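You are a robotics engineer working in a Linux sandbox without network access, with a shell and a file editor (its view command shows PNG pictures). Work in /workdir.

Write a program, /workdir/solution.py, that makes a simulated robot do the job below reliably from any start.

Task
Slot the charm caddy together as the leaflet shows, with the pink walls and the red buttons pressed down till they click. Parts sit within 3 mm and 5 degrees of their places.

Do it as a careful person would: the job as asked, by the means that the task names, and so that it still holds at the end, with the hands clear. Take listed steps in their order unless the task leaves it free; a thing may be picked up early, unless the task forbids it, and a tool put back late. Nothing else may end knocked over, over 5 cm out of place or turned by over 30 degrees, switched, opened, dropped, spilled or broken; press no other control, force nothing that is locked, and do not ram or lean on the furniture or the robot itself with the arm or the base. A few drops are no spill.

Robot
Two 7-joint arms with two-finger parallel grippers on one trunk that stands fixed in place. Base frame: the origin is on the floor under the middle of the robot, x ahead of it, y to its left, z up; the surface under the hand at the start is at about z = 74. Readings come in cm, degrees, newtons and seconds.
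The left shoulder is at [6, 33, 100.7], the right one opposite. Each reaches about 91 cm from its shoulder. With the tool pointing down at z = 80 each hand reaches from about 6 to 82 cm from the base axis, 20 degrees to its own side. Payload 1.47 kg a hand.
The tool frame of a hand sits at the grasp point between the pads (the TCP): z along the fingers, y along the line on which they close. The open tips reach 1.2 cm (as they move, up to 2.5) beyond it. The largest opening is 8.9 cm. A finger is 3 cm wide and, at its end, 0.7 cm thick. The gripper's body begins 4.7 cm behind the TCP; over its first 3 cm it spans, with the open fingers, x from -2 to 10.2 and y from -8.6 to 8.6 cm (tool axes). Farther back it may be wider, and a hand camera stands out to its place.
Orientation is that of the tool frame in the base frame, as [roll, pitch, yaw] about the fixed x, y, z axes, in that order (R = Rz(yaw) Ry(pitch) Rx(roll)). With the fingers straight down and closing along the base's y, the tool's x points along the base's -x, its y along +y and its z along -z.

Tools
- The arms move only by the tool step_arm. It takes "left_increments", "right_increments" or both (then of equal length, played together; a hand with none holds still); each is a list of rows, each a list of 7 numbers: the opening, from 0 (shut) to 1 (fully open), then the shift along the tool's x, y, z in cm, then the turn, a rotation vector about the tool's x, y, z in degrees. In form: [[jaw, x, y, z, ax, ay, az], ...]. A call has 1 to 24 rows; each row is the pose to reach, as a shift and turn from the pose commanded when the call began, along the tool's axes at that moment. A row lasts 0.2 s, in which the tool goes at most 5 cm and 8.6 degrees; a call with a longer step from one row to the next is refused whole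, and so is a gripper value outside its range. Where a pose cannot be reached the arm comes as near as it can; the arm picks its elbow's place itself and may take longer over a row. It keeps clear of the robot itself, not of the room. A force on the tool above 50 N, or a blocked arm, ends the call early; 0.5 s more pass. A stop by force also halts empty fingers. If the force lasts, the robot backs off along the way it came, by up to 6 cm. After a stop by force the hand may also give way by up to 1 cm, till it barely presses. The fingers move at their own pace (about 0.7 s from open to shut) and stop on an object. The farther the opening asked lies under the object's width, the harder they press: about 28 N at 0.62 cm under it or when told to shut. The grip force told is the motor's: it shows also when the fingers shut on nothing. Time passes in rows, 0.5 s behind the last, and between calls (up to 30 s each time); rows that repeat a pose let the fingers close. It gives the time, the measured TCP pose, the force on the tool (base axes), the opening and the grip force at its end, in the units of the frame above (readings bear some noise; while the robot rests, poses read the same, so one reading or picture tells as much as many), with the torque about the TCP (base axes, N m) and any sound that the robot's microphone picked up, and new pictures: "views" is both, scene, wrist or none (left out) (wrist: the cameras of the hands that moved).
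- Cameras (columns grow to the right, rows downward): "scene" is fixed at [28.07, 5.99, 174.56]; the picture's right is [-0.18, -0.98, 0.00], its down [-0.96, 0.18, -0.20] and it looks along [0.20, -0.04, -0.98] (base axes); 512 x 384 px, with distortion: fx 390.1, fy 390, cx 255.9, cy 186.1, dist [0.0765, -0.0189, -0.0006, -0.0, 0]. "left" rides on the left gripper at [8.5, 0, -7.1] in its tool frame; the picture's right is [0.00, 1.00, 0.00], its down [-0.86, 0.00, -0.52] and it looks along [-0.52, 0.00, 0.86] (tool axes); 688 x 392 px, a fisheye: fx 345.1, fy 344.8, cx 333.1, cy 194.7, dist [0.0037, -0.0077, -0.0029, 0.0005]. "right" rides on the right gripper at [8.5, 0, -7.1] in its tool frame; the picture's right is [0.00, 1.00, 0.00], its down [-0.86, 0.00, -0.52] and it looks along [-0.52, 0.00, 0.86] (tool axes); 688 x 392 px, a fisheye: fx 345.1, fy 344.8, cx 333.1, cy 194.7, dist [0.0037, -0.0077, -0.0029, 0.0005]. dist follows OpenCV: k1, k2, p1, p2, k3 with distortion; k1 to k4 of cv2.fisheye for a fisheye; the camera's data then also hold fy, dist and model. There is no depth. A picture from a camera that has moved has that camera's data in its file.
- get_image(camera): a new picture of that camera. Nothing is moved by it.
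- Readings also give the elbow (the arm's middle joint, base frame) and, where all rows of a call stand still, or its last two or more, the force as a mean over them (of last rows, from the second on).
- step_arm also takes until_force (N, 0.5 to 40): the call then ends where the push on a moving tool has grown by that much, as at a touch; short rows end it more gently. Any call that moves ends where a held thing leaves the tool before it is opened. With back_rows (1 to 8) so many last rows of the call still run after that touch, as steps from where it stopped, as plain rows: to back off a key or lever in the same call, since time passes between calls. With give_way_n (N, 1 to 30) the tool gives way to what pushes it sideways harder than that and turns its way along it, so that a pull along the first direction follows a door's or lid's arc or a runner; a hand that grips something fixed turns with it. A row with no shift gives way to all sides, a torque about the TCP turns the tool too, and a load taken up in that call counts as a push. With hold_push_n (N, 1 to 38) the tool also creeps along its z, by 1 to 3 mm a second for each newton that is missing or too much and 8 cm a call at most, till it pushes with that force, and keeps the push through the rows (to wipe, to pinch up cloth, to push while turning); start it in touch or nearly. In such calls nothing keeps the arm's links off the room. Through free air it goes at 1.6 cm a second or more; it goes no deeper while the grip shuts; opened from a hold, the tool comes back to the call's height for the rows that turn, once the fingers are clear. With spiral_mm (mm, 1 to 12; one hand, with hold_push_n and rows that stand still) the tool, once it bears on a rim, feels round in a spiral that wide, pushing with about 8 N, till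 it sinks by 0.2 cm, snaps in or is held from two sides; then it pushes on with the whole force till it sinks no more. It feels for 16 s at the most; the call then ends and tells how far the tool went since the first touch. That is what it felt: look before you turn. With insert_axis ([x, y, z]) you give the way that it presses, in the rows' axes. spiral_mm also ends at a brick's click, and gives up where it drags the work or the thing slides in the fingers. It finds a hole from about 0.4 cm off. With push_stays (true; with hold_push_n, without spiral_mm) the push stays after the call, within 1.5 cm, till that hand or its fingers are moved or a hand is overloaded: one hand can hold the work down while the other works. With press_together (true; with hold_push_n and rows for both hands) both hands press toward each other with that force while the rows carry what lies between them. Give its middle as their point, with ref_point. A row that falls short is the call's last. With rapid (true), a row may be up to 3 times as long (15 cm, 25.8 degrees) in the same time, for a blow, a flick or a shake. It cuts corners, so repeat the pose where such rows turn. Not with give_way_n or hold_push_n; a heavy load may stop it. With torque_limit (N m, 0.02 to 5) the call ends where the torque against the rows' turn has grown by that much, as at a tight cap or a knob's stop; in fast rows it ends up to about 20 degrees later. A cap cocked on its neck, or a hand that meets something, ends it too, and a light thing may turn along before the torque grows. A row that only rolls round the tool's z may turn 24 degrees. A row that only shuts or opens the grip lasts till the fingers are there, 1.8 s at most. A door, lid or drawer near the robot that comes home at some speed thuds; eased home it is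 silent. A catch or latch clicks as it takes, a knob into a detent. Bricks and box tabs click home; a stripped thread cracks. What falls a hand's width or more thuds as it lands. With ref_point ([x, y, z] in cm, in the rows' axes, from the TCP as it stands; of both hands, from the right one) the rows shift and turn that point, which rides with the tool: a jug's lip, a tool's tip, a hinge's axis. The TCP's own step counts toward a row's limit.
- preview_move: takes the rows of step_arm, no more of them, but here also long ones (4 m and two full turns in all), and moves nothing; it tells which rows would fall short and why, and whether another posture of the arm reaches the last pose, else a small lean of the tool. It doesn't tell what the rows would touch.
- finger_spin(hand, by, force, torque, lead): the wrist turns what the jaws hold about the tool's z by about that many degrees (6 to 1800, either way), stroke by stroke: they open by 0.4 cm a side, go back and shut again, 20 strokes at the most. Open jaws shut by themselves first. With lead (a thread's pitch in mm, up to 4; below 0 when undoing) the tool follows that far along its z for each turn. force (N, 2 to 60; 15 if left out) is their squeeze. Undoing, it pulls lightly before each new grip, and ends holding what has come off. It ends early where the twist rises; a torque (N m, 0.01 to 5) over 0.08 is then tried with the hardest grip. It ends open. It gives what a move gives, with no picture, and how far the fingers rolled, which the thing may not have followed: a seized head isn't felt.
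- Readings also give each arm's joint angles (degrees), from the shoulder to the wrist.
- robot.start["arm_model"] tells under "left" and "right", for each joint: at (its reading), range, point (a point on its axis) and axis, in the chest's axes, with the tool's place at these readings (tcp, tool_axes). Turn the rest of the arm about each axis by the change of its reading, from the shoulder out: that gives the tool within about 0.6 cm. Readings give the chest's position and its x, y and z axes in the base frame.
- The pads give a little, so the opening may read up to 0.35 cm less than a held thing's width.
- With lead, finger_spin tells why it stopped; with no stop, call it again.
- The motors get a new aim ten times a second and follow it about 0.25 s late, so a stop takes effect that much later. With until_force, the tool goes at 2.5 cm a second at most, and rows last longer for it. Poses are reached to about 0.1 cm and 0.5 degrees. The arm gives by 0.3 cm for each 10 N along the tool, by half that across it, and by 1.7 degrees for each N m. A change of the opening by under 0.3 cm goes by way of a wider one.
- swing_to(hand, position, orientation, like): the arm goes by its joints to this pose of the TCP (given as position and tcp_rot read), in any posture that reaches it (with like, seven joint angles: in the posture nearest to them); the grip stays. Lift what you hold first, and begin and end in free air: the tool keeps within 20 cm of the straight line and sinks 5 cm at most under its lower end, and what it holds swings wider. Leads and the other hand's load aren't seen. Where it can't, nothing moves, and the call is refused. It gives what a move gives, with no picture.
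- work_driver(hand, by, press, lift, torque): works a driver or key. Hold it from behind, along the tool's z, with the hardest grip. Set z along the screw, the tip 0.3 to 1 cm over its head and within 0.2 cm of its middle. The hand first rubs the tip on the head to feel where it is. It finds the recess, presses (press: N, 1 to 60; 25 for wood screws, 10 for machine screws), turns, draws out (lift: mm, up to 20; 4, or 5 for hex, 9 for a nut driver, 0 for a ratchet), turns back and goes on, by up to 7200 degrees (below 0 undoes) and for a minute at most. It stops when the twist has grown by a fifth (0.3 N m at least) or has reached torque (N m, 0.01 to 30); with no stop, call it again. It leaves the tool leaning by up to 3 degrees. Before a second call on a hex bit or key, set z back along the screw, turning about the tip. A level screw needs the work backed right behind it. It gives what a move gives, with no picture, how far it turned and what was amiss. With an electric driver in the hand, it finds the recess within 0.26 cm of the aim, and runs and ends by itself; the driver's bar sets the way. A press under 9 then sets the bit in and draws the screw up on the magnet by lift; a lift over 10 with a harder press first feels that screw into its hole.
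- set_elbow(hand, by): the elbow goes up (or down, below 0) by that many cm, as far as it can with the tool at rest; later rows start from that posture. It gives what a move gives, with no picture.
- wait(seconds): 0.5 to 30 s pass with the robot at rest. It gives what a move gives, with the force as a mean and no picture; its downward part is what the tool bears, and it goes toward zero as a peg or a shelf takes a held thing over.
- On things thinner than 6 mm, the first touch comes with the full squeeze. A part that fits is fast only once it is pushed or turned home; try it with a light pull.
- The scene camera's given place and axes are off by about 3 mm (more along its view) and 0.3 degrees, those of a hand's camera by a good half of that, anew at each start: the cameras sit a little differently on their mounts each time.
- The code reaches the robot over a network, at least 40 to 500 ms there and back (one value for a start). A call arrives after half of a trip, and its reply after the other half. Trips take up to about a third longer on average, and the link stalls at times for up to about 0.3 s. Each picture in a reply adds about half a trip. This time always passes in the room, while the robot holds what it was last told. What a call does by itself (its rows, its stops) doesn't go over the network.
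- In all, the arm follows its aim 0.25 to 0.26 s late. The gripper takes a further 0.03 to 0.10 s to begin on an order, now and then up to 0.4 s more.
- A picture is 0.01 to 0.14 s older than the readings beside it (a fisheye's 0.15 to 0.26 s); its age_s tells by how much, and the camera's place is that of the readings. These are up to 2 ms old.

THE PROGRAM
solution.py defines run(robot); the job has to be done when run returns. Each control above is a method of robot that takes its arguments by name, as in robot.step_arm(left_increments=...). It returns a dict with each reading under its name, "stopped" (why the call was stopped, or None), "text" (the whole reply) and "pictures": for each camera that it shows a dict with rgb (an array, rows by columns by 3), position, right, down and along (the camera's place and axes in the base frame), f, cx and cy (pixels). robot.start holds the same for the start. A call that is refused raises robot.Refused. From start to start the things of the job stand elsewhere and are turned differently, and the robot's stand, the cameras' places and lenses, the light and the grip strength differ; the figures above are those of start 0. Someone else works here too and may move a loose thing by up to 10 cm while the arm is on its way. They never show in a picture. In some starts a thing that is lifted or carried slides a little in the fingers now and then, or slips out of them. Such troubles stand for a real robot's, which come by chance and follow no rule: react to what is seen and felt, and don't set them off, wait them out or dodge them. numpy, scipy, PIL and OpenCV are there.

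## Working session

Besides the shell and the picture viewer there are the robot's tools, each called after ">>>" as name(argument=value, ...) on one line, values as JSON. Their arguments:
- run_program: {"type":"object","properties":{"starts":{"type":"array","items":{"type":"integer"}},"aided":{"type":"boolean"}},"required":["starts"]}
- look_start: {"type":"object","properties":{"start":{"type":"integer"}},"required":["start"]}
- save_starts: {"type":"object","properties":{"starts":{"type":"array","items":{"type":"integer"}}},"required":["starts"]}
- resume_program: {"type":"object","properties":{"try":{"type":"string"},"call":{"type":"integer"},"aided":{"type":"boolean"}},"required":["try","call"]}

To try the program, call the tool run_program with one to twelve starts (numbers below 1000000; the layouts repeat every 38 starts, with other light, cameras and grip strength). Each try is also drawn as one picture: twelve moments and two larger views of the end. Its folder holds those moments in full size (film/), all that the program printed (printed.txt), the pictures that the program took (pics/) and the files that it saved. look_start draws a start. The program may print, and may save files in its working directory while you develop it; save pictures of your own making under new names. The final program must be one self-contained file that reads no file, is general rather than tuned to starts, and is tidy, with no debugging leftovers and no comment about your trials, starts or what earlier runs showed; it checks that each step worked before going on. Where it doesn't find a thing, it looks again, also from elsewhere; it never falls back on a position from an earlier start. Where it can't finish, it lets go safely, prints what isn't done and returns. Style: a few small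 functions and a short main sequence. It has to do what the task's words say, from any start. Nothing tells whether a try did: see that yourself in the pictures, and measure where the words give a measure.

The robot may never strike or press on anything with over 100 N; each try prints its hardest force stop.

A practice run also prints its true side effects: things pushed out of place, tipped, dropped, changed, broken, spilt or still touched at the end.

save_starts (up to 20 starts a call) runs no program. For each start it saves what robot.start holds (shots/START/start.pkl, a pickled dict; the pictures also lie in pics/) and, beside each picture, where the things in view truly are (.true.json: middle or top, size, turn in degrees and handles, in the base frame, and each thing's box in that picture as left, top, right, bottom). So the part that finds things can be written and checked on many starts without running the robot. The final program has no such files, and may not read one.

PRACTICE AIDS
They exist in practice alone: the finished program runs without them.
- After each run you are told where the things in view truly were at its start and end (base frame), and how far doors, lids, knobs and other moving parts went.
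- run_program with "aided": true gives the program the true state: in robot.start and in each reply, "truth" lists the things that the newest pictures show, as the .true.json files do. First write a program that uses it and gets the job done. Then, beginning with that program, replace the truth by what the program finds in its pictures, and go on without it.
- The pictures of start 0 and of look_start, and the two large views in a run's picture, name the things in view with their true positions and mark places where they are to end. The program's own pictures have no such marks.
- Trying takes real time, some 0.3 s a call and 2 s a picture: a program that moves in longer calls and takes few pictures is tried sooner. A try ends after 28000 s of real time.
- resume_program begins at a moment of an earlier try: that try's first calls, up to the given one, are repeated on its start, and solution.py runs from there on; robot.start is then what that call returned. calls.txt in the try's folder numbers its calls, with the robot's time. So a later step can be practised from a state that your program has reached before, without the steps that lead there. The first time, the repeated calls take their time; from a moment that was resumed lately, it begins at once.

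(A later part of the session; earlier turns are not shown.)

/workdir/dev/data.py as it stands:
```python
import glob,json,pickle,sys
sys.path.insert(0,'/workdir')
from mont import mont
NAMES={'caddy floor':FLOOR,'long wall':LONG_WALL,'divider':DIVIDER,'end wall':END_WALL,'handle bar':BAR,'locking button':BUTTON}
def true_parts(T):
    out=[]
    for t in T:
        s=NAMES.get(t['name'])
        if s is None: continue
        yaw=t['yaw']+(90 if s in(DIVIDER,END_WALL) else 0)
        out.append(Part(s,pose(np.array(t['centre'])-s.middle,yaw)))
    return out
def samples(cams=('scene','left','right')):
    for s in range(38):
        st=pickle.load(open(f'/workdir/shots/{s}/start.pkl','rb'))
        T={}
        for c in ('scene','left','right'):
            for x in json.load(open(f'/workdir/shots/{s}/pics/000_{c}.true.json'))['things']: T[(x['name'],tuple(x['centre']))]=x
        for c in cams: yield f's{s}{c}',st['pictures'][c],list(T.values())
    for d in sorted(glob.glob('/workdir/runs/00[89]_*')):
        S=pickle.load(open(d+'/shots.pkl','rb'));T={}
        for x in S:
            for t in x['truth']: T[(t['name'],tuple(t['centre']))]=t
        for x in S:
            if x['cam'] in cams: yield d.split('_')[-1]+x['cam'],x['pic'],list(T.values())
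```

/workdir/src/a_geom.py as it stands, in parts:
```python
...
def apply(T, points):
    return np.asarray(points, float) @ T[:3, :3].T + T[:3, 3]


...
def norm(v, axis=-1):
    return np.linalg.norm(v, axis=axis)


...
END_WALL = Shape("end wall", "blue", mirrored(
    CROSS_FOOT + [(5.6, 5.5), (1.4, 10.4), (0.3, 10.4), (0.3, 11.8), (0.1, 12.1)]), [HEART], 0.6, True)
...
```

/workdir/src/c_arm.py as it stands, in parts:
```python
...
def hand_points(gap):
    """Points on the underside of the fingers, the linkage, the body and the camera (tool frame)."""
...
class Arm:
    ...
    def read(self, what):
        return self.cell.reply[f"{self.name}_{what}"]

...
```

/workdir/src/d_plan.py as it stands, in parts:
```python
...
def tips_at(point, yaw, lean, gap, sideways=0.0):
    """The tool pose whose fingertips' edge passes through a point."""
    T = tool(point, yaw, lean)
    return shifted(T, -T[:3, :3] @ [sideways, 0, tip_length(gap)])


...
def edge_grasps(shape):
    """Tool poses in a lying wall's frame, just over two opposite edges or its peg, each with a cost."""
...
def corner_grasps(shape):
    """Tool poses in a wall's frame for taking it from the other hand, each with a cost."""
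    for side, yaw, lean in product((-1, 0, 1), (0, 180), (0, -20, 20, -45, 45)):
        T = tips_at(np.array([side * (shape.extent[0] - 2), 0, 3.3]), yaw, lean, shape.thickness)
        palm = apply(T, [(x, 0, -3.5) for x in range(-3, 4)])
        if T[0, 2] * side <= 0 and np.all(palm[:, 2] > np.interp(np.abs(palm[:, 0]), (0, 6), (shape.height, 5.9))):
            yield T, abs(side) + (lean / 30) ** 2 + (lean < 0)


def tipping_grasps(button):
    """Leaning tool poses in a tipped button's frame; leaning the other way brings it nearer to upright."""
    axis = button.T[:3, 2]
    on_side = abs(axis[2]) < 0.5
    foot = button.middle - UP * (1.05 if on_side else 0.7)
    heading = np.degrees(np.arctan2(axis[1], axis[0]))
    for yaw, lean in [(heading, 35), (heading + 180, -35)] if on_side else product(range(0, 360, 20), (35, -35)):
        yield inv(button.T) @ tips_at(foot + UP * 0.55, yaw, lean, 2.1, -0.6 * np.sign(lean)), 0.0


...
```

```bash
cd /workdir && cat src/e_steps.py
```

```text
# ---------------------------------------------------------------- the workplace

class Cell:
    """The robot and what it knows of the kit."""

    def __init__(self, robot):
        self.robot, self.reply, self.sounds = robot, robot.start, ""
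        self.arms = [Arm(self, "left"), Arm(self, "right")]
        flat = pose(UP * TABLE)

        def racked(shape, y):
            return Part(shape, pose((0, y, TABLE + 1.2)), TABLE + 3)

        self.floor, self.long_rack = Part(FLOOR, flat), Part(LONG_RACK, flat)
        self.groups = [self.floor.group, grouped(racked(LONG_WALL, -2.5), racked(LONG_WALL, 2.5), self.long_rack),
                       grouped(racked(END_WALL, -5), racked(END_WALL, 5), racked(DIVIDER, 0), Part(END_RACK, flat)),
                       [Part(BAR, flat)], [Part(BUTTON, flat)], [Part(BUTTON, flat)]]
        self.parts = [part for group in self.groups for part in group]
        self.back, self.bench = None, None

    def call(self, control, **arguments):
        try:
            reply = getattr(self.robot, control)(**arguments)
        except self.robot.Refused as refusal:
            raise Trouble(f"the robot refused a move ({refusal})")
        self.reply = {**self.reply, **reply}
        self.sounds += reply.get("heard") or ""

    def picture(self, camera):
        self.call("get_image", camera=camera)
        return self.reply["pictures"][camera]

    def other(self, arm):
        return self.arms[arm is self.arms[0]]

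    def standing(self, without=()):
        """The things on the table, not those in a hand."""
        return [part for part in self.parts if part not in without and all(arm.held is not part for arm in self.arms)]

    def carried(self):
        return [Part(arm.held.shape, arm.T @ arm.grip) for arm in self.arms if arm.held]

    def obstacles(self, without=()):
        return np.vstack([apply(part.T, part.shape.points[::3]) for part in self.standing(without)])

    def loose(self, shape):
        return [part for part in self.parts if part.shape is shape and part.group is not self.floor.group]


def travel(cell, arm, goal):
    """Take the hand and what it holds over everything in between, to goal or as far above it as is safe."""
    start = arm.T
    obstacles = cell.obstacles()
    way = np.linspace(start[:2, 3], goal[:2, 3], 30)
    near = norm(obstacles[:, None, :2] - way).min(1) < 12
    top = max(TABLE + 8, obstacles[near, 2].max(initial=0)) + 1.5
    points = hand_points(0.0)
    if arm.held:
        points = np.vstack([points, apply(arm.grip, arm.held.shape.corners)])
    rises = [max(0, top - apply(T, points)[:, 2].min()) for T in (start, goal)]
    if not ((rises[0] < 0.3 or arm.shift(UP * rises[0])) and arm.move(shifted(goal, UP * rises[1]), 3.0)):
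        raise Trouble("the hand met something on its way")
    arm.raise_elbow()


def park(cell, arm):
    """Take a hand out of the way, and turn its forearm back if it has spun over."""
    place = [32, 42 * arm.side, 103]
    yaw = arm.bearing(place) + arm.side * np.clip(arm.wrist_turn(arm.T), 35, 325)
    if norm(arm.T[:3, 3] - place) > 3:
        travel(cell, arm, tool(place, yaw))
    if arm.spun_over and not arm.held:
        cell.call("swing_to", hand=arm.name, position=place, orientation=[180, 0, arm.bearing(place)],
                  like=[0, -40, 0, 140, 0, 80, 0])


def go_over(cell, arm, goal):
    """Bring a hand over a pose, with the other hand out of the way."""
    if arm.spun_over and not arm.held:
        park(cell, arm)
    park(cell, cell.other(arm))
    travel(cell, arm, goal)


def come_down(cell, arm, goal):
    """Come down on a pose from straight above; False if the hand met something."""
    if norm(arm.T[:2, 3] - goal[:2, 3]) > 1.5 or norm(turn_of(inv(arm.T) @ goal)) > 12:
        go_over(cell, arm, goal)
    return arm.move(goal, until_force=4)


# ---------------------------------------------------------------- looking

def overviews(cell, forward):
    """Pictures of the whole work area from both hands and the scene camera."""
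    views = []
    for arm in cell.arms:
        place = np.array([50 + forward, 15 * arm.side + 3, 108])
        arm.opening = arm.opening if arm.held else FULL_GAP
        go_over(cell, arm, tool(place, arm.bearing(place) + 22 * arm.side))
        views.append(arm.look())
    park(cell, arm)
    return views + [View(cell.picture("scene"))]


def find_among(cell, group, views, others):
    return find(group, views, others, [part.place for part in others if part.shape is group[0].shape is BUTTON])


def survey(cell, groups):
    """Find the groups; what is not seen is looked for again from other places."""
    known = [part for part in cell.standing() if all(part not in group for group in groups)]
    for forward in (0, 12, -10):
        views = overviews(cell, forward)
        for group in list(groups):
            if find_among(cell, group, views, known):
                groups = [other for other in groups if other is not group]
                known += group
        if not groups:
            return
    raise Trouble(f"the {groups[0][0].shape.name} was not found")


def sighting(cell, arm, group, reaches=(14, 7, 3, 2)):
    """Look, and bring a group's pose up to date; returns the view, or None if it doesn't show the group there."""
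    view, trial = arm.look(), copies(group)
    if fit(trial, [view], reaches) and (match(trial, view, cell.standing(group) + cell.carried()) or 0) > 0.55:
        move_group(group, trial[0].T @ inv(group[0].T))
        return view
    return None


def views_around(cell, arm, centre, stations):
    """Pictures of a place with the hand turned different ways; a station is a wrist turn and an offset."""
    views = []
    for wound, offset in stations if arm.wrist_turn(arm.T) < 180 else stations[::-1]:
        yaw = arm.bearing(centre) + arm.side * wound
        go_over(cell, arm, tool(apply(pose(centre, yaw), offset), yaw))
        views.append(arm.look())
    return views


def locate(cell, part, near):
    """Find how a part lies that fell near a place: from high up first, then from close by."""
    others = cell.standing([part])

    def circle(centre, offset):
        arm = cell.arms[int(centre[1] < 0)]
        arm.opening = FULL_GAP
        return views_around(cell, arm, centre, [(wound, offset) for wound in (60, 180, 300)])

    views = circle(np.append(near[:2], TABLE), (-8, 0, 24))
    if not find_fallen(part, views, others, near):
        views = overviews(cell, 0) + overviews(cell, 12)
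        if not any(find_fallen(part, views, others, place) for place in (near, (58, 22), (58, -22))):
            raise Trouble(f"the {part.shape.name} that fell was not found")
    close = circle(part.middle, (-4, 0, 11))
    find_fallen(part, close + views[:3], others, part.middle)
    if part.shape is BUTTON:
        read_attitude(part, close)


def refind(cell, arm, group):
    """Find a group that is no longer where it was."""
    if group[0].handled:
        locate(cell, group[0], group[0].place)
    elif not find_among(cell, group, [arm.look(), View(cell.picture("scene"))], cell.standing(group)):
        survey(cell, [group])


def watch(cell, arm, part, grasp):
    """Measure a part's group from above and beside a grasp, so that no plate is edge-on; None if it has moved."""
    T = part.T @ grasp
    aside = 5 * T[:3, 1] * np.sign(T[:3, 1] @ (arm.shoulder - T[:3, 3]))
    go_over(cell, arm, tool(T[:3, 3] + aside + UP * 9, yaw_of(T), max(0, lean_of(T))))
    view = sighting(cell, arm, part.group)
    if view is None:
        refind(cell, arm, part.group)
    return view if norm((part.T @ grasp - T)[:3, 3]) < 2 else None


def watch_floor(cell, arm, seat):
    """Measure the floor and what is on it from the side of a seat, with an arm that holds nothing."""
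    arm.opening = FULL_GAP
    for _ in range(4):
        T = lookout(cell, arm, cell.floor.T @ seat)
        if norm(T[:3, 3] - arm.T[:3, 3]) > 6:
            travel(cell, arm, T)
        view = sighting(cell, arm, cell.floor.group)
        if view:
            return view
        refind(cell, arm, cell.floor.group)
    raise Trouble("the floor is not seen clearly")


def measure_grip(cell, arm, side):
    """Correct the held part's pose in the hand if a side view shows that it has slid."""
    seen = copies(cell.floor.group)
    fit(seen, [side], (4, 2))
    expected = seen[0].T @ inv(cell.floor.T) @ arm.T @ arm.grip
    held = Part(arm.held.shape, expected)
    side = side.ignoring(coloured(cell.standing(), held.shape.colour))
    if held.shape is not BUTTON and fit([held], [side], (14, 7, 3, 2), (0.5, 0, 1, 0, 5, 0)) > 50:
        slid = inv(expected) @ held.T
        if norm(slid[:3, 3]) > 0.25 or norm(turn_of(slid)) > 1:
            arm.grip = arm.grip @ slid


def calibrate(cell, arm):
    """Learn how a hand's camera really sits, from views of the floor with the hand turned different ways."""
    for _ in range(3):
        views = views_around(cell, arm, cell.floor.place, [(30, (-8, 0, 24)), (110, (0, -7, 13)), (250, (0, 7, 13))])
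        mount, agreement = fit_mount(cell.floor.group, views)
        if agreement > 0.6 and all((match(cell.floor.group, view) or 1) > 0.6 for view in views):
            arm.mount = mount
            return
        refind(cell, arm, cell.floor.group)
    raise Trouble("the camera's views of the floor disagree")


# ---------------------------------------------------------------- sliding things closer

def slide(cell, part, options, goal, press):
    """Slide a thing over the table with the fingertips, pressing on it or hooked behind it."""
    arm, grasp, _ = choose(cell, part, options, [goal], 7.0)
    arm.opening = 7.0
    if coloured(part.group) and not watch(cell, arm, part, grasp):
        return
    come_down(cell, arm, shifted(part.T @ grasp, UP * 1.0))
    touched = not arm.shift(-UP * (1.8 if press else 1.0), 0.3, until_force=3)
    if press and touched:
        arm.shift(-UP * 0.35)
    if press == touched:
        start = arm.T
        arm.move(shifted(goal @ inv(part.T) @ start, -UP * 0.35 * press), 0.6, until_force=15)
        step = arm.T @ inv(start)
        move_group(part.group, pose(step[:3, 3] * [1, 1, 0], yaw_of(step)))
    arm.shift(UP * 7)
    if coloured(part.group) and not sighting(cell, arm, part.group, (25, 12, 5, 2)):
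        refind(cell, arm, part.group)


def fingertip_poses(points, yaws, leans):
    return [(tips_at(np.add(point, UP * 1.3 * abs(np.sin(np.radians(lean)))), yaw, lean, 7.0),
             (lean / 30) ** 2 + 0.1 * norm(point[:2])) for point, yaw, lean in product(points, yaws, leans)]


def bring_floor(cell):
    """Slide the floor to where both hands can work on it."""
    options = fingertip_poses([(0, 0, 1), (3, 0, 1), (-3, 0, 1)], range(0, 360, 45), LEANS[:7])
    for _ in range(3):
        goal = floor_goal(cell)
        if np.allclose(goal, cell.floor.T):
            return
        slide(cell, cell.floor, options, goal, press=True)


def bring_rack(cell):
    """Draw the long walls' rack closer if a wall is out of reach."""
    rack, arm = cell.long_rack, cell.arms[0]
    for _ in range(3):
        far = np.sign(rack.T[:3, 1] @ (rack.place - arm.shoulder))
        inward = -far * rack.T[:3, 1]
        wall = max(coloured(rack.group), key=lambda part: -inward @ part.place)
        needs = [min(arm.stretch(shifted(wall.T @ grasp, inward * way + UP * 3))
                     for grasp, cost in grasps(LONG_WALL) if cost < 0.5) for way in range(15)]
        if needs[0] < 63.2:
            return
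        way = np.argmax(np.array(needs) < 62.2) + 0.5
        behind = apply(inv(rack.T), wall.place)[1] + far * 3.4
        options = fingertip_poses([(0, behind, 4.8)], (90, 270), LEANS)
        slide(cell, rack, options, shifted(rack.T, inward * (way + 1.2)), press=False)


def return_rack(cell, home):
    rack = cell.long_rack
    if norm(rack.place - home[:3, 3]) > 2.5:
        options = fingertip_poses([(0, -2.5, 3), (0, 2.5, 3)], (90, 270), LEANS)
        slide(cell, rack, options, home, press=True)


# ---------------------------------------------------------------- picking up and setting down

def take_aim(cell, arm, part, grasp):
    """Bring the open fingers just over a part and measure it; False if it has been moved meanwhile."""
    views = [watch(cell, arm, part, grasp)]
    if views[0] is None:
        return False
    fit([part], views, (8, 4, 2), (2, 0.3, 0, 0, 0, 2))
    if not come_down(cell, arm, raised(part.T @ grasp, 4)):
        return False
    if lean_of(grasp) > -12:
        planned = part.place
        views.append(sighting(cell, arm, [part]))
        if views[1] is None or norm(part.place - planned) > 0.7:
            return False
        fit([part], views, (3, 2))
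    return arm.move(raised(part.T @ grasp, 3.5), until_force=4)


def close_on(arm, part, grasp, width):
    """Shut the fingers; False, with the fingers open again, if the part is not between them."""
    opening = arm.opening
    arm.set_opening(0.0)
    if abs(arm.read("finger_gap") - width) > 0.3:
        arm.set_opening(opening)
        return False
    arm.held, arm.grip, arm.width = part, inv(grasp), arm.read("finger_gap")
    arm.grip[[0, 2], 3] = apply(inv(arm.T), part.place)[[0, 2]]
    part.join([])
    part.handled = True
    return True


def grip(arm, part, grasp, width, depths=(-0.3, 0.0)):
    """Lower the fingers round a part, to a depth within a range, and lift it a little; False if that fails."""
    T = part.T @ grasp
    if not (arm.move(raised(T, 1), 0.6, until_force=4) and arm.move(raised(T, -depths[1]), 0.25, until_force=3)):
        arm.draw_back(0.1 + tip_length(width) - tip_length(arm.opening))
    held = arm.T[2, 3] < raised(T, -depths[0])[2, 3] and close_on(arm, part, grasp, width)
    arm.draw_back(3, 0.8)
    return held


def lower(arm, place, entry):
    """Lower the held part into a place that it enters at some height; returns how high over it it stops."""
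    goal = place @ inv(arm.grip)
    arm.move(shifted(goal, UP * (entry + 0.8)), until_force=4)
    arm.move(shifted(goal, -UP * 0.5), 0.3, until_force=6)
    return arm.T[2, 3] - goal[2, 3]


def release(arm):
    arm.held = None
    arm.set_opening(min(FULL_GAP, arm.width + 1.8))
    arm.shift(UP * 6)


def set_down(cell, arm, attitude):
    """Put the held part on a free patch of the table."""
    part, place = arm.held, free_place(cell, arm, attitude)
    come_down(cell, arm, shifted(place @ inv(arm.grip), UP * 4))
    lower(arm, place, 1.0)
    part.T, part.above = place, 0.0
    release(arm)


# ---------------------------------------------------------------- after a fall

def hand_over(cell, giver):
    """Pass a wall that is held by its edges to the other hand, which takes it by its faces; False if that fails."""
    taker, wall = cell.other(giver), giver.held
    T, grasp = meeting(cell, giver)
    go_over(cell, giver, T @ inv(giver.grip))
    taker.opening = 3.0
    for _ in range(2):
        wall.T = giver.T @ giver.grip
        travel(cell, taker, wall.T @ grasp @ pose((0, 0, -11)))
        fit([wall], [giver.look(), taker.look()], (20, 10, 5, 2), (1, 1, 1, 8, 8, 8))
        giver.grip = inv(giver.T) @ wall.T
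        if (taker.move(wall.T @ grasp @ pose((0, 0, -5))) and taker.move(wall.T @ grasp, 0.8, until_force=4)
                and close_on(taker, wall, grasp, wall.shape.thickness)):
            giver.held = None
            giver.set_opening(giver.width + 2)
            giver.move(giver.T @ pose((0, 0, -7)))
            return True
        taker.move(taker.T @ pose((0, 0, -8)))
    return False


def stand_wall(cell, wall, avoid):
    """Pick a lying wall up by its edges and stand it on the table."""
    width = edge_width(wall.shape)
    arm, grasp, _ = choose(cell, wall, edge_grasps(wall.shape), [wall.T], width + 2, avoid)
    arm.opening, lying = width + 2, pose(yaw=-yaw_of(wall.T)) @ wall.T
    if not (come_down(cell, arm, raised(wall.T @ grasp, 3.5)) and grip(arm, wall, grasp, width, (0.35, 2.0))):
        avoid.append((arm, wall.T @ grasp))
        locate(cell, wall, wall.middle)
    elif hand_over(cell, arm):
        set_down(cell, cell.other(arm), pose())
    else:
        set_down(cell, arm, lying)
        locate(cell, wall, wall.middle)


def tip_button(cell, button, avoid):
    """Give a button that lies on its head or its side a quarter turn toward upright."""
    arm, grasp, _ = choose(cell, button, tipping_grasps(button), [button.T], 4.0, avoid)
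    arm.opening, T = 4.0, button.T @ grasp
    if come_down(cell, arm, raised(T, 3.5)) and grip(arm, button, grasp, 2.1):
        set_down(cell, arm, tool((0, 0, 0), 0, -lean_of(T)) @ arm.grip)
    else:
        avoid.append((arm, T))
    locate(cell, button, button.middle)


def recover(cell, arm, part):
    """Get clear of a part that has slipped out of the fingers, and find it."""
    near = apply(arm.T @ arm.grip, part.shape.middle)
    release(arm)
    locate(cell, part, near)


# ---------------------------------------------------------------- assembling

def hover(cell, arm, seat):
    """Hold a part just over its seat, with the floor and the grip measured; False if that failed."""
    floor, other = cell.floor, cell.other(arm)
    for height in (KINDS[arm.held.shape].entry + 5, KINDS[arm.held.shape].entry + 1.4):
        planned = floor.place
        free = come_down(cell, arm, shifted(floor.T @ seat @ inv(arm.grip), UP * height))
        side = watch_floor(cell, other, seat)
        if not free or norm(floor.place - planned) > 1.2:
            return False
        fit(floor.group, [side, arm.look()], (4, 2))
        measure_grip(cell, arm, side)
    return True


def insert(cell, arm, seat):
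    """Put the held part into its seat (in the floor's frame); returns how high it stays, None if it isn't in."""
    kind = KINDS[arm.held.shape]
    for nudge in [(0, 0), (0, 0), (0, 0), (0.25, 0), (-0.25, 0), (0, 0.25), (0, -0.25)]:
        if not hover(cell, arm, seat):
            arm.shift(UP * 4)
            continue
        cell.sounds = ""
        height = lower(arm, cell.floor.T @ seat @ pose((*nudge, 0)), kind.entry)
        if kind.clicks and height < kind.entry - 0.2:
            arm.shift(-UP * 1.5, 0.3, until_force=12)
        if "snap" in cell.sounds or height < min(1.5, kind.entry - 0.3):
            return height
        arm.shift(UP * 1.5, 0.5)
        if arm.load() > 1.7:
            arm.shift(-UP * 1.5, 0.3, until_force=6)
            return height
        arm.shift(UP * (kind.entry + 3 - height), 0.8)
    return None


def press(cell, part):
    """Press a part home with the shut fingertips; returns how high it then stands over its seat."""
    options = [(tips_at(UP * part.shape.height, yaw, lean, 0.0, -1.2 * np.sign(lean)), (lean / 10) ** 2)
               for yaw, lean in product((0, 180), LEANS[:7])]
    arm, grasp, _ = choose(cell, part, options, [part.T], 0.0)
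    arm.opening, T = 0.0, part.T @ grasp
    come_down(cell, arm, shifted(T, UP * (KINDS[part.shape].entry + 1)))
    for force in (4, 20):
        arm.move(shifted(T, -UP * 2), 0.3, until_force=force)
    height = arm.T[2, 3] - T[2, 3]
    arm.shift(UP * 5)
    return height


def confirm(cell, part, height):
    """Make sure that a part just let go sits in its seat, pressed home if need be."""
    def clicked():
        return "snap" in cell.sounds or not KINDS[part.shape].clicks

    for _ in range(2):
        if height > 0.25 or not clicked():
            height = press(cell, part)
    return -0.6 < height < 0.35 and clicked()


def fit_part(cell, part, avoid):
    """Take an upright part to a free seat; False if it isn't there in the end."""
    shape, kind, floor = part.shape, KINDS[part.shape], cell.floor
    seat = max(open_seats(cell, shape), key=lambda seat: (floor.T @ seat)[0, 3])
    arm, grasp, goal = choose(cell, part, grasps(shape), [floor.T @ seat @ turn for turn in turns(shape)], kind.opening, avoid)
    seat, arm.opening, planned = inv(floor.T) @ goal, kind.opening, part.T @ grasp
    if not (take_aim(cell, arm, part, grasp) and grip(arm, part, grasp, kind.width)):
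        avoid.append((arm, planned))
        return False
    height = insert(cell, arm, seat)
    if height is None:
        set_down(cell, arm, pose())
        return False
    release(arm)
    part.T, part.above = floor.T @ seat, 0.0
    part.join(floor.group)
    if not confirm(cell, part, height):
        raise Trouble(f"the {shape.name} has not gone home")
    return True


def install(cell, shape):
    """Fit one part of a kind, setting it right first whenever it has fallen."""
    avoid = []
    for _ in range(14):
        part = min(cell.loose(shape), key=lambda part: (not part.handled, norm(part.place - cell.floor.place)))
        try:
            if not part.upright and shape is not BAR:
                (stand_wall if shape.standing else tip_button)(cell, part, avoid)
            elif fit_part(cell, part, avoid):
                return
        except Dropped as drop:
            recover(cell, drop.arm, drop.part)
    raise Trouble(f"the {shape.name} could not be fitted")


def assemble(cell):
    survey(cell, cell.groups)
    cell.back = cell.obstacles()[:, 0].max() + 3
    cell.bench = cv2.convexHull(cell.obstacles()[:, :2].astype(np.float32))
    rack_home = cell.long_rack.T
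    bring_rack(cell)
    drawn = cell.long_rack.T @ inv(rack_home)
    bring_floor(cell)
    for arm in cell.arms[::-1]:
        calibrate(cell, arm)
    for shape, kind in KINDS.items():
        for _ in kind.seats:
            install(cell, shape)
        if shape is LONG_WALL:
            return_rack(cell, inv(drawn) @ cell.long_rack.T)


def run(robot):
    cell = Cell(robot)
    try:
        assemble(cell)
    except Trouble as trouble:
        left_over = [part.shape.name for shape in KINDS for part in cell.loose(shape)]
        print(f"Not finished: {trouble}. Still to be fitted: {', '.join(left_over) or 'nothing else'}.")
    for arm in sorted(cell.arms, key=lambda arm: arm.held is None):
        with suppress(Trouble):
            if arm.held:
                set_down(cell, arm, pose(yaw=-yaw_of(arm.T)) @ arm.T @ arm.grip)
            park(cell, arm)
```

```bash
cd /workdir && cat dev/t_meet.py dev/inject.py dev/x_all.py dev/debug.py dev/sum.sh dev/lg.sh dev/lib.py dev/sh.py; ls runs; nproc
```

```text
__name__='x';exec(open('/workdir/dev/t_plan.py').read())
n,pic,T=next(samples(('scene',)))
for shape,at,yaw in ((LONG_WALL,(52,16),20),(LONG_WALL,(72,30),95),(DIVIDER,(48,-4),70),(DIVIDER,(66,-14),0),(END_WALL,(46,-12),0),(END_WALL,(66,-14),100)):
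    c=make(T);c.bench=cv2.convexHull(c.obstacles()[:,:2].astype(np.float32));p=c.loose(shape)[0];p.join([]);p.T=pose((*at,74.3),yaw,0,90)@pose(-shape.middle)
    t0=time.time();w=edge_width(shape)
    arm,grasp,_=choose(c,p,edge_grasps(shape),[p.T],w+2)
    print(shape.name,arm.name,(p.T@grasp)[:3,3],'yaw %.0f lean %.0f'%(yaw_of(p.T@grasp),lean_of(p.T@grasp)),'in part',grasp[:3,3],'cost %.1f'%pose_cost(c,arm,p.T@grasp,w+2,c.obstacles([p])))
    arm.held,arm.grip,arm.width=p,inv(grasp),w
    M,g=meeting(c,arm);o=c.other(arm)
    print('   meet',[(a.name,X[:3,3],X[:3,2],'yaw %.0f wound %.0f bend %.0f'%(yaw_of(X),a.wrist_turn(X),a.wrist_bend(X))) for a,X in ((arm,M@grasp),(o,M@g))],'taker',g[:3,3],'lean %.0f'%lean_of(g),'apart %.1f'%norm(apply(g,hand_points(3.))[:,None]-apply(grasp,hand_points(w))).min())
    arm.held=None;o.held,o.grip=p,inv(g)
    F=free_place(c,o,pose());print('   down',F[:3,3],'%.0f'%yaw_of(F),room(F[None],shape,c.obstacles()),'%.1f'%pose_cost(c,o,F@g,3.,c.obstacles()),'%.1fs'%(time.time()-t0))


# ---- test rig: let go of the held part on purpose after some path length
import random
INJ = dict(at=None, gone=0.0, rng=None, plan=lambda part: None)
_close0 = close_on
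def close_on(arm, part, *a):
    r = _close0(arm, part, *a)
    if r:
        if INJ['rng'] is None: INJ['rng'] = random.Random(int(1000 * arm.cell.robot.start['left_position'][0]) + SEED)
        part.count = getattr(part, 'count', 0) + 1
        INJ['at'], INJ['gone'] = INJ['plan'](part), 0.0
        P('inject at', INJ['at'])
    return r
_call1 = Cell.call
def _c1(self, control, **a):
    for arm in self.arms:
        rows = a.get(arm.name + '_increments')
        if rows and arm.held and INJ['at'] is not None:
            last = np.zeros(3)
            for k, row in enumerate(rows):
                INJ['gone'] += norm(np.array(row[1:4]) - last); last = np.array(row[1:4])
                if INJ['gone'] > INJ['at']:
                    for r in rows[max(0, k - 1):]: r[0] = (arm.read('finger_gap') + 0.7) / FULL_GAP
                    rows[:] = (rows[:k + 2] + [rows[min(k + 1, len(rows) - 1)]] * 2)[:24]
                    INJ['at'] = None
                    break
    _call1(self, control, **a)
Cell.call = _c1

SEED = 1
def _plan(part):
    seen = INJ.setdefault('seen', [])
    if part.shape in seen or part.shape not in WHICH: return None
    seen.append(part.shape)
    return INJ['rng'].uniform(7, 30)
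INJ['plan'] = _plan
WHICH = [LONG_WALL, DIVIDER, END_WALL, BAR, BUTTON]


# ---- development wrappers
import pickle, time, sys
np.set_printoptions(precision=2, suppress=True, linewidth=200)
SHOTS = []
CELL = []
DEPTH = [0]
NAMES = {'caddy floor': FLOOR, 'long wall': LONG_WALL, 'divider': DIVIDER, 'end wall': END_WALL, 'handle bar': BAR, 'locking button': BUTTON}
TRUTH = [None]
def P(*a): print('%6.1f' % CELL[0].reply['clock'] + '  ' * DEPTH[0], *a, flush=True)
def desc(T): return '%s y%.1f' % (T[:3, 3], yaw_of(T))
def terr(part):
    T = [t for t in (TRUTH[0] or []) if NAMES.get(t['name']) is part.shape]
    if not T: return ''
    c = apply(part.T, part.shape.middle)
    t = min(T, key=lambda t: norm(t['centre'] - c))
    d = part.T[:3, :3].T @ (c - t['centre'])
    dy = (yaw_of(part.T) - t['yaw'] - (90 if part.shape in (DIVIDER, END_WALL) else 0) + 90) % 180 - 90
    return 'ERR[%s %s %.1f tilt%s]' % (part.shape.name, d, 0 if part.shape is BUTTON else dy, t['tilt'])
def _wrap(name, after=None):
    f = globals()[name]
    def g(*a, **k):
        P('>', name, *[x.name if isinstance(x, (Arm, Shape)) else x.shape.name if isinstance(x, Part) else '' for x in a]); DEPTH[0] += 1
        try: r = f(*a, **k)
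        finally: DEPTH[0] -= 1
        if after: P('<', name, after(r, *a))
        return r
    globals()[name] = g
def _post(name, after):
    f = globals()[name]
    def g(*a, **k):
        r = f(*a, **k); m = after(r, *a)
        if m is not None: P(name, m)
        return r
    globals()[name] = g
_init = Cell.__init__
def _i(self, robot): CELL.append(self); _init(self, robot)
Cell.__init__ = _i
def _pic(self, camera):
    self.call('get_image', camera=camera); r = self.reply; p = r['pictures'][camera]
    TRUTH[0] = r.get('truth')
    SHOTS.append(dict(tag='', cam=camera, pic=p, truth=r.get('truth'), clock=self.reply['clock'],
        parts=[(q.shape.name, q.T.copy(), q.above) for q in self.parts], placed=[self.parts.index(q) for q in self.floor.group],
        arms=[dict(T=a.T, mount=a.mount, held=a.held and self.parts.index(a.held), grip=a.grip, gap=a.read('finger_gap')) for a in self.arms], racks=[q.T for q in self.parts if not q.shape.colour]))
    P('pic', len(SHOTS) - 1, camera, herr(self))
    return p
def herr(c): return ''.join(' held ' + terr(p) for p in c.carried())
Cell.picture = _pic
def tr(c):
    TRUTH[0] = c.reply.get('truth'); return herr(c)
_play = Arm.play
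def _p(self, poses, **o):
    n0 = len(self.cell.sounds)
    try: _play(self, poses, **o)
    except Dropped: P('DROPPED', self.T[:3, 3], self.cell.reply['stopped'], self.cell.reply.get('heard')); raise
    r = self.cell.reply; miss = inv(poses[-1]) @ self.T
    e, ea = norm(miss[:3, 3]), norm(turn_of(miss))
    flag = ('STOP(%s)' % r['stopped'][:90].split(': ', 1)[-1][:40] if r['stopped'] else 'SHORT' if e > 0.5 or ea > 1.5 else '')
    P('.', self.name[0], len(poses), self.T[:3, 3], 'y%.0f' % yaw_of(self.T), 'e%.2f/%.1f' % (e, ea), 'F', self.read('force'), 'g%.2f' % self.read('finger_gap'), 'J', np.round(self.read('joint angles')).astype(int), o or '', flag, self.cell.sounds[n0:], tr(self.cell))
    return r['stopped']
Arm.play = _p
_wrap('survey', lambda r, c, g: [(p.shape.name, desc(p.T), terr(p)) for p in c.parts])
_wrap('calibrate', lambda r, c, a: (a.mount[:3, 3], turn_of(a.mount), terr(c.floor)))
for n in ('slide', 'refind', 'install', 'bring_rack', 'return_rack', 'bring_floor'): _wrap(n)
_wrap('take_aim', lambda r, c, a, p, *x: str(r) + terr(p))
_wrap('press', lambda r, *a: r)
_post('grip', lambda r, *a: str(r))
_wrap('set_down'); _wrap('stand_wall'); _wrap('tip_button'); _wrap('hand_over', lambda r, *a: r)
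_wrap('locate', lambda r, c, p, *a: '%s up %s above %s %s' % (p.middle, p.T[:3, 2], p.above, terr(p)))
_post('find_fallen', lambda r, p, *a: '%s %s tilt %.0f %s' % (r, p.middle, np.degrees(np.arccos(p.T[2, 2])), terr(p)))
_post('hollowness', lambda r, *a: str(r))
_post('free_place', lambda r, c, a, *x: desc(r) + ' tool ' + desc(r @ inv(a.grip)) + ' room %.1f' % room(pose(r[:3, 3], yaw_of(r))[None], a.held.shape, c.obstacles())[0])
_post('meeting', lambda r, c, g: 'giver %s z%s taker %s z%s lean %.0f at %s' % (desc(r[0] @ inv(g.grip)), (r[0] @ inv(g.grip))[:3, 2], desc(r[0] @ r[1]), (r[0] @ r[1])[:3, 2], lean_of(r[1]), r[1][:3, 3]))
_post('lower', lambda r, *a: '%.2f' % r)
_post('lookout', lambda r, c, a, p: desc(r) + ' facing %.2f apart %.0f' % (abs(unit(r[:2, 2]) @ p[:2, 1]), norm(a.footprint(r)[:, None] - c.other(a).footprint(c.other(a).T)).min()))
_mg = measure_grip
def measure_grip(cell, arm, side):
    g = arm.grip; _mg(cell, arm, side); d = inv(g) @ arm.grip
    P('measure_grip', 'SLID %s %s' % (d[:3, 3], turn_of(d)) if norm(d - np.eye(4), None) > 1e-6 else 'same', herr(cell), terr(cell.floor))
_call = Cell.call
def _c(self, control, **a):
    _call(self, control, **a)
    if control in ('set_elbow', 'swing_to'): P(control, a['hand'], self.reply[a['hand'] + '_joint angles'], self.reply['stopped'])
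    if control == 'wait': P(control, self.reply.get('left_mean force'), self.reply.get('right_mean force'))
    if control == 'get_image' and not SHOTS: P(sorted(self.robot.get_image(camera='scene')))
Cell.call = _c
_wrap('insert', lambda r, *a: r)
_post('choose', lambda r, c, p, *a: '%s lean %.0f at %s goal %s' % (r[0].name, lean_of(p.T @ r[1]), desc(p.T @ r[1]), desc(r[2] @ r[1])))
_post('floor_goal', lambda r, c: desc(c.floor.T) + ' -> ' + desc(r) + ' cost %s' % floor_cost(c, np.array([c.floor.T, r])))
_post('fit_mount', lambda r, *a: 'agree %.2f' % r[1])
_post('sighting', lambda r, c, a, g, *x: ('match %.2f ' % match(g, r, c.standing(g) + c.carried()) if r else 'NONE ') + desc(g[0].T) + ' ' + ' '.join(terr(p) for p in g[:2]))
_run = run
def run(robot):
    t = time.process_time()
    try: _run(robot)
    finally:
        pickle.dump(SHOTS, open('shots.pkl', 'wb')); print('cpu %.0f s, pictures %d' % (time.process_time() - t, len(SHOTS)))
#!/bin/sh
for r in "$@"; do echo "== $r: $(grep -E '< insert' $r/log.txt | awk '{printf "%.2f ", $NF}') snaps $(grep -c ' snap' $r/log.txt)"; grep -E "DROPPED|SLID|Not finished|NONE|> refind|put_back|< press|grip False|take_aim False|Trouble|e[1-9][0-9.]*/.*SHORT" $r/log.txt | sed 's/J \[[^]]*\]//; s/  */ /g; s/ERR\[floor.*//' | cut -c1-150; done
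#!/bin/sh
# lg.sh run from to [j]
awk -v a=$2 -v b=$3 '{t=$1+0} t>=a && t<=b' runs/$1/log.txt | if [ -z "$4" ]; then sed 's/J \[[^]]*\]//'; else cat; fi | sed "s/{'until_force': \([0-9]*\)}/u\1/; s/STOP(the force on the tool changed by as much)/TOUCH/; s/  */ /g" | cut -c1-190
import glob,pickle,sys
exec(''.join(open(f).read() for f in sorted(glob.glob('/workdir/src/[a-d]_*.py'))));exec(open('/workdir/dev/data.py').read())
np.set_printoptions(precision=2,suppress=True,linewidth=200)
sys.path.insert(0,'/workdir')
from mont import mont
SH={s.name:s for s in (FLOOR,LONG_WALL,DIVIDER,END_WALL,BAR,BUTTON)}
SH['rack']=LONG_RACK
def view_of(s):
    m={'left':s['arms'][0]['mount'],'right':s['arms'][1]['mount'],'scene':None}[s['cam']]
    return View(s['pic'],m)
def draw(view,parts,reach=2,k=2):
    im=cv2.resize(view.picture['rgb'][:,:,::-1],None,fx=k,fy=k,interpolation=cv2.INTER_CUBIC)
    for p in parts:
        pts,px,n=view.edges(p,reach)
        for a,b in zip(view.project(pts),px):
            cv2.circle(im,tuple(np.rint((a+.5)*k-.5).astype(int)),1,(0,0,255),-1);cv2.circle(im,tuple(np.rint((b+.5)*k-.5).astype(int)),1,(0,255,0),-1)
    return im
import sys,pickle,cv2,numpy as np
sys.path.insert(0,'/workdir')
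from mont import mont
S=pickle.load(open(sys.argv[1]+'/shots.pkl','rb'))
idx=[int(i) for i in sys.argv[4].split(',')]
ims=[S[i]['pic']['rgb'][:,:,::-1].copy() for i in idx]
if len(sys.argv)>5: ims=[cv2.rotate(i,cv2.ROTATE_180) for i in ims]
mont(ims,'/workdir/v/a.png',int(sys.argv[2]),float(sys.argv[3]))
003_start7
004_start0
005_start0
006_start0
007_start0
008_start31
009_start40
009_start43
009_start44
009_start45
009_start48
009_start50
009_start53
009_start57
009_start60
009_start63
009_start65
009_start66
010_start0
011_start0
011_start1
011_start10
011_start2
011_start22
011_start3
012_start0
012_start10
012_start2
012_start22
012_start3
012_start9
013_start0
013_start2
013_start3
013_start4
013_start5
013_start9
2
```

View /workdir/start0/pics/000_scene.png

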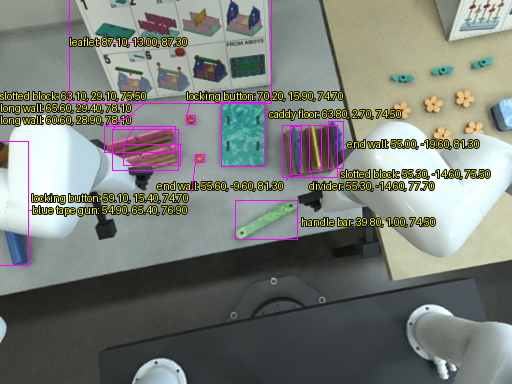

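```bash
cd /workdir && cat > /tmp/t1.py <<'E'
__name__='x';exec(open('/workdir/dev/t_plan.py').read())
shape=END_WALL
g0=[g for g,c in edge_grasps(shape)][0]
hand=apply(g0,hand_points(0.6))
print(g0)
for side,yaw,lean in product((-1,0,1),(0,180),(0,-20,20,-45,45,60,-60)):
    T=tips_at(np.array([side*(shape.extent[0]-2),0,3.3]),yaw,lean,shape.thickness)
    palm=apply(T,[(x,0,-3.5) for x in range(-3,4)])
    if T[0,2]*side<=0: print(side,yaw,lean,T[:3,3],T[:3,2],'palm ok',np.all(palm[:,2]>np.interp(np.abs(palm[:,0]),(0,6),(shape.height,5.9))),'apart %.1f'%norm(apply(T,hand_points(3.))[:,None]-hand).min(), palm[[0,-1]][:,[0,2]].ravel())
E
python3 /tmp/t1.py; cat dev/t_plan.py
```

```text
[[-0.  -1.   0.   0. ]
 [-0.   0.  -1.   3. ]
 [ 1.  -0.  -0.  12.2]
 [ 0.   0.   0.   1. ]]
-1 0 0 [-3.6  0.   5.8] [ 0.  0. -1.] palm ok False apart 0.4 [-0.6  9.3 -6.6  9.3]
-1 0 -20 [-4.5  0.   5.6] [ 0.3  0.  -0.9] palm ok True apart 0.9 [-2.8 10.  -8.5  7.9]
-1 0 -45 [-5.4  0.   5.1] [ 0.7  0.  -0.7] palm ok False apart 2.7 [ -5.7   9.7 -10.    5.4]
-1 0 -60 [-5.8  0.   4.5] [ 0.9  0.  -0.5] palm ok False apart 4.5 [ -7.3   8.9 -10.3   3.7]
-1 180 0 [-3.6  0.   5.8] [ 0.  0. -1.] palm ok False apart 0.4 [-6.6  9.3 -0.6  9.3]
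-1 180 20 [-4.5  0.   5.6] [ 0.3 -0.  -0.9] palm ok True apart 0.9 [-8.5  7.9 -2.8 10. ]
-1 180 45 [-5.4  0.   5.1] [ 0.7 -0.  -0.7] palm ok False apart 2.7 [-10.    5.4  -5.7   9.7]
-1 180 60 [-5.8  0.   4.5] [ 0.9 -0.  -0.5] palm ok False apart 4.5 [-10.3   3.7  -7.3   8.9]
0 0 0 [0.  0.  5.8] [ 0.  0. -1.] palm ok False apart 0.5 [ 3.   9.3 -3.   9.3]
0 0 -20 [-0.9  0.   5.6] [ 0.3  0.  -0.9] palm ok False apart 0.4 [ 0.8 10.  -4.9  7.9]
0 0 20 [0.9 0.  5.6] [-0.3  0.  -0.9] palm ok False apart 0.4 [ 4.9  7.9 -0.8 10. ]
0 0 -45 [-1.8  0.   5.1] [ 0.7  0.  -0.7] palm ok False apart 0.9 [-2.1  9.7 -6.4  5.4]
0 0 45 [1.8 0.  5.1] [-0.7  0.  -0.7] palm ok False apart 0.9 [6.4 5.4 2.1 9.7]
0 0 60 [2.2 0.  4.5] [-0.9  0.  -0.5] palm ok False apart 2.1 [6.7 3.7 3.7 8.9]
0 0 -60 [-2.2  0.   4.5] [ 0.9  0.  -0.5] palm ok False apart 2.1 [-3.7  8.9 -6.7  3.7]
0 180 0 [0.  0.  5.8] [ 0.  0. -1.] palm ok False apart 0.5 [-3.   9.3  3.   9.3]
0 180 -20 [ 0.9 -0.   5.6] [-0.3  0.  -0.9] palm ok False apart 0.4 [-0.8 10.   4.9  7.9]
0 180 20 [-0.9  0.   5.6] [ 0.3 -0.  -0.9] palm ok False apart 0.4 [-4.9  7.9  0.8 10. ]
0 180 -45 [ 1.8 -0.   5.1] [-0.7  0.  -0.7] palm ok False apart 0.9 [2.1 9.7 6.4 5.4]
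0 180 45 [-1.8  0.   5.1] [ 0.7 -0.  -0.7] palm ok False apart 0.9 [-6.4  5.4 -2.1  9.7]
0 180 60 [-2.2  0.   4.5] [ 0.9 -0.  -0.5] palm ok False apart 2.1 [-6.7  3.7 -3.7  8.9]
0 180 -60 [ 2.2 -0.   4.5] [-0.9  0.  -0.5] palm ok False apart 2.1 [3.7 8.9 6.7 3.7]
1 0 0 [3.6 0.  5.8] [ 0.  0. -1.] palm ok False apart 0.4 [6.6 9.3 0.6 9.3]
1 0 20 [4.5 0.  5.6] [-0.3  0.  -0.9] palm ok True apart 0.9 [ 8.5  7.9  2.8 10. ]
1 0 45 [5.4 0.  5.1] [-0.7  0.  -0.7] palm ok False apart 2.7 [10.   5.4  5.7  9.7]
1 0 60 [5.8 0.  4.5] [-0.9  0.  -0.5] palm ok False apart 4.5 [10.3  3.7  7.3  8.9]
1 180 0 [3.6 0.  5.8] [ 0.  0. -1.] palm ok False apart 0.4 [0.6 9.3 6.6 9.3]
1 180 -20 [ 4.5 -0.   5.6] [-0.3  0.  -0.9] palm ok True apart 0.9 [ 2.8 10.   8.5  7.9]
1 180 -45 [ 5.4 -0.   5.1] [-0.7  0.  -0.7] palm ok False apart 2.7 [ 5.7  9.7 10.   5.4]
1 180 -60 [ 5.8 -0.   4.5] [-0.9  0.  -0.5] palm ok False apart 4.5 [ 7.3  8.9 10.3  3.7]
import time,glob
exec(''.join(open(f).read() for f in sorted(glob.glob('/workdir/src/*.py'))));exec(open('/workdir/dev/data.py').read())
np.set_printoptions(precision=1,suppress=True)
class Rb: start=pickle.load(open('/workdir/shots/0/start.pkl','rb'))
def make(T):
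    c=Cell(Rb);tp=true_parts(T);g=lambda s:[p for p in tp if p.shape is s]
    if len(g(LONG_WALL))<2 or len(g(END_WALL))<2 or len(g(BUTTON))<2 or not g(BAR): return None
    c.floor.T=g(FLOOR)[0].T;c.loose(BAR)[0].T=g(BAR)[0].T
    for a,b in zip(c.loose(BUTTON),g(BUTTON)): a.T=b.T
    for s in (LONG_WALL,END_WALL):
        a,b=g(s)[:2];move_group(c.loose(s)[0].group,pose((a.place+b.place)/2*[1,1,0],yaw_of(a.T)))
    c.back=c.obstacles()[:,0].max()+3
    return c
if __name__=='__main__':
  for n,pic,T in samples(('scene',)):
    if n.startswith('start'): continue
    c=make(T)
    if c is None: print(n,'incomplete');continue
    t0=time.time();g=floor_goal(c)
    line='%s (%.0f,%.0f,%.0f)->(%.0f,%.0f,%.0f) %s'%(n[:-5],*c.floor.place[:2],yaw_of(c.floor.T),*g[:2,3],yaw_of(g),floor_cost(c,np.array([c.floor.T,g])))
    c.floor.T=g
    for shape,kind in KINDS.items():
        for _ in kind.seats:
            seat=max(open_seats(c,shape),key=lambda seat:(c.floor.T@seat)[0,3]);part=min(c.loose(shape),key=lambda p:norm(p.place-c.floor.place))
            arm,grasp,goal=choose(c,part,list(grasps(shape)),[c.floor.T@seat@t for t in turns(shape)],kind.opening)
            ob=c.obstacles([part]);cost=pose_cost(c,arm,part.T@grasp,kind.opening,ob)+pose_cost(c,arm,goal@grasp,kind.opening,ob)
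            line+=' |%s%s %.0f l%.0f'%(shape.name[0],arm.name[0],cost,lean_of(grasp))
            part.T=goal;part.join(c.floor.group)
    print(line,'%.0fs'%(time.time()-t0),flush=True)
```

```bash
cd /workdir && python3 - <<'E'
p='src/d_plan.py';s=open(p).read()
old=s[s.index('    for side, yaw, lean in product((-1, 0, 1), (0, 180), (0, -20, 20, -45, 45)):'):s.index('def tipping_grasps')]
new='''    outline = shape.rings[0][:, ::2].astype(np.float32)
    for side, yaw, lean in product((-1, 0, 1), (0, 180), (0, -20, 20, -45, 45)):
        T = tips_at(np.array([side * (shape.extent[0] - 2), 0, 3.3]), yaw, lean, shape.thickness)
        palm = apply(T, [(x, 0, -3.5) for x in range(-3, 4)])
        if T[0, 2] * side <= 0 and all(cv2.pointPolygonTest(outline, point[::2], True) < -0.5 for point in palm):
            yield T, abs(side) + (lean / 30) ** 2 + (lean < 0)


'''
s=s.replace(old,new);open(p,'w').write(s)
E
sed -i 's/point\[::2\], True/tuple(point[::2]), True/' src/d_plan.py; python3 dev/t_meet.py; (time python3 dev/t_plan.py) 2>&1 | tail -45
```

```text
long wall left [46.  13.3 77.1] yaw 20 lean -0 in part [-6.6  2.8  3.4] cost 0.0
   meet [('left', array([ 44.5,   1.2, 100.3]), array([ 0.2, -0.7, -0.7]), 'yaw 20 wound 45 bend 16'), ('right', array([ 52.,  -0., 100.]), array([-0.2,  0.7, -0.7]), 'yaw -160 wound 178 bend 66')] taker [0.  0.  5.8] lean 0 apart 3.5
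   down [48.  8. 74.] 90 [5.5] 0.0 1.0s
long wall left [73.  23.9 77.3] yaw 95 lean 10 in part [-6.2  3.   3.4] cost 16.9
   meet [('left', array([48.8,  7.1, 98. ]), array([-0.3, -0.6, -0.7]), 'yaw -56 wound 316 bend 76'), ('right', array([ 52.,   0., 100.]), array([ 0.3,  0.6, -0.7]), 'yaw -17 wound 43 bend 18')] taker [0.9 0.  5.6] lean 20 apart 4.3
   down [48.  8. 74.] 90 [5.5] 0.0 1.4s
divider right [49.  -1.4 77.3] yaw -110 lean 10 in part [2.8 3.  2.5] cost 0.6
   meet [('right', array([44.4, -1.1, 98.9]), array([ 0.2,  0.7, -0.7]), 'yaw -20 wound 46 bend 13'), ('left', array([ 52.,  -0., 100.]), array([-0.2, -0.7, -0.7]), 'yaw 146 wound 164 bend 66')] taker [-3.6  0.   5.8] lean 0 apart 3.3
   down [48.  4. 74.] 90 [5.3] 0.0 1.4s
divider right [ 69.2 -14.   77.1] yaw 180 lean 0 in part [3.2 2.8 2.5] cost 0.0
   meet [('right', array([44.1, -1.7, 99.6]), array([ 0.2,  0.7, -0.7]), 'yaw -20 wound 45 bend 15'), ('left', array([ 52.,   0., 100.]), array([-0.2, -0.7, -0.7]), 'yaw 160 wound 178 bend 66')] taker [-3.6  0.   5.8] lean 0 apart 4.0
   down [48.  4. 74.] 90 [5.3] 0.0 1.5s
end wall right [ 46.  -18.1  77.3] yaw 90 lean 0 in part [ 0.   3.  12.2] cost 6.9
   meet [('right', array([ 60.8,  -1.3, 103. ]), array([-0. ,  0.7, -0.7]), 'yaw -125 wound 140 bend 56'), ('left', array([ 52.,   0., 100.]), array([-0. , -0.7, -0.7]), 'yaw 180 wound 199 bend 42')] taker [5.4 0.  5.1] lean 45 apart 2.7
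   down [48.  4. 74.] 90 [5.3] 0.0 1.1s
end wall right [ 71.6 -13.   77.5] yaw -170 lean 10 in part [ 0.   3.2 11.7] cost 0.0
   meet [('right', array([ 60.8,  -0.7, 102.2]), array([ 0. ,  0.7, -0.7]), 'yaw -124 wound 138 bend 52'), ('left', array([ 52.,   0., 100.]), array([-0. , -0.7, -0.7]), 'yaw -169 wound 208 bend 39')] taker [5.4 0.  5.1] lean 45 apart 2.8
   down [48.  4. 74.] 90 [5.3] 0.0 0.9s
Still running in the background as job /tmp/bash_jobs.1000/c87f7f8d4e74 (pid 3926).
```

```bash
cd /workdir && cat /tmp/bash_jobs.1000/c87f7f8d4e74/stdout | tail -42 | cut -c1-170; cat /tmp/bash_jobs.1000/c87f7f8d4e74/rc; cat dev/t_moved.py
```

```text
long wall left [46.  13.3 77.1] yaw 20 lean -0 in part [-6.6  2.8  3.4] cost 0.0
   meet [('left', array([ 44.5,   1.2, 100.3]), array([ 0.2, -0.7, -0.7]), 'yaw 20 wound 45 bend 16'), ('right', array([ 52.,  -0., 100.]), array([-0.2,  0.7, -0.7]), 'ya
   down [48.  8. 74.] 90 [5.5] 0.0 1.0s
long wall left [73.  23.9 77.3] yaw 95 lean 10 in part [-6.2  3.   3.4] cost 16.9
   meet [('left', array([48.8,  7.1, 98. ]), array([-0.3, -0.6, -0.7]), 'yaw -56 wound 316 bend 76'), ('right', array([ 52.,   0., 100.]), array([ 0.3,  0.6, -0.7]), 'yaw
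   down [48.  8. 74.] 90 [5.5] 0.0 1.4s
divider right [49.  -1.4 77.3] yaw -110 lean 10 in part [2.8 3.  2.5] cost 0.6
   meet [('right', array([44.4, -1.1, 98.9]), array([ 0.2,  0.7, -0.7]), 'yaw -20 wound 46 bend 13'), ('left', array([ 52.,  -0., 100.]), array([-0.2, -0.7, -0.7]), 'yaw 
   down [48.  4. 74.] 90 [5.3] 0.0 1.4s
divider right [ 69.2 -14.   77.1] yaw 180 lean 0 in part [3.2 2.8 2.5] cost 0.0
   meet [('right', array([44.1, -1.7, 99.6]), array([ 0.2,  0.7, -0.7]), 'yaw -20 wound 45 bend 15'), ('left', array([ 52.,   0., 100.]), array([-0.2, -0.7, -0.7]), 'yaw 
   down [48.  4. 74.] 90 [5.3] 0.0 1.5s
end wall right [ 46.  -18.1  77.3] yaw 90 lean 0 in part [ 0.   3.  12.2] cost 6.9
   meet [('right', array([ 60.8,  -1.3, 103. ]), array([-0. ,  0.7, -0.7]), 'yaw -125 wound 140 bend 56'), ('left', array([ 52.,   0., 100.]), array([-0. , -0.7, -0.7]), 
   down [48.  4. 74.] 90 [5.3] 0.0 1.1s
end wall right [ 71.6 -13.   77.5] yaw -170 lean 10 in part [ 0.   3.2 11.7] cost 0.0
   meet [('right', array([ 60.8,  -0.7, 102.2]), array([ 0. ,  0.7, -0.7]), 'yaw -124 wound 138 bend 52'), ('left', array([ 52.,   0., 100.]), array([-0. , -0.7, -0.7]), 
   down [48.  4. 74.] 90 [5.3] 0.0 0.9s
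import pickle,sys,glob,numpy as np
for run in sys.argv[1:]:
    S=pickle.load(open(run+'/shots.pkl','rb')); last={}
    seen={}
    for s in S:
        for t in s['truth'] or []:
            if t['name'] in('caddy floor','handle bar','locking button','slotted block'):
                L=seen.setdefault(t['name'],[]); c=np.array(t['centre'])
                if c[2]>76: continue
                if not any(np.linalg.norm(c-o)<1.5 for o,_ in L): L.append((c,s['clock']))
    print(run,{k:[(np.round(c[:2]).tolist(),int(t)) for c,t in v] for k,v in seen.items() if len(v)>(2 if k in('locking button','slotted block') else 1)})cat: /tmp/bash_jobs.1000/c87f7f8d4e74/rc: No such file or directory
```

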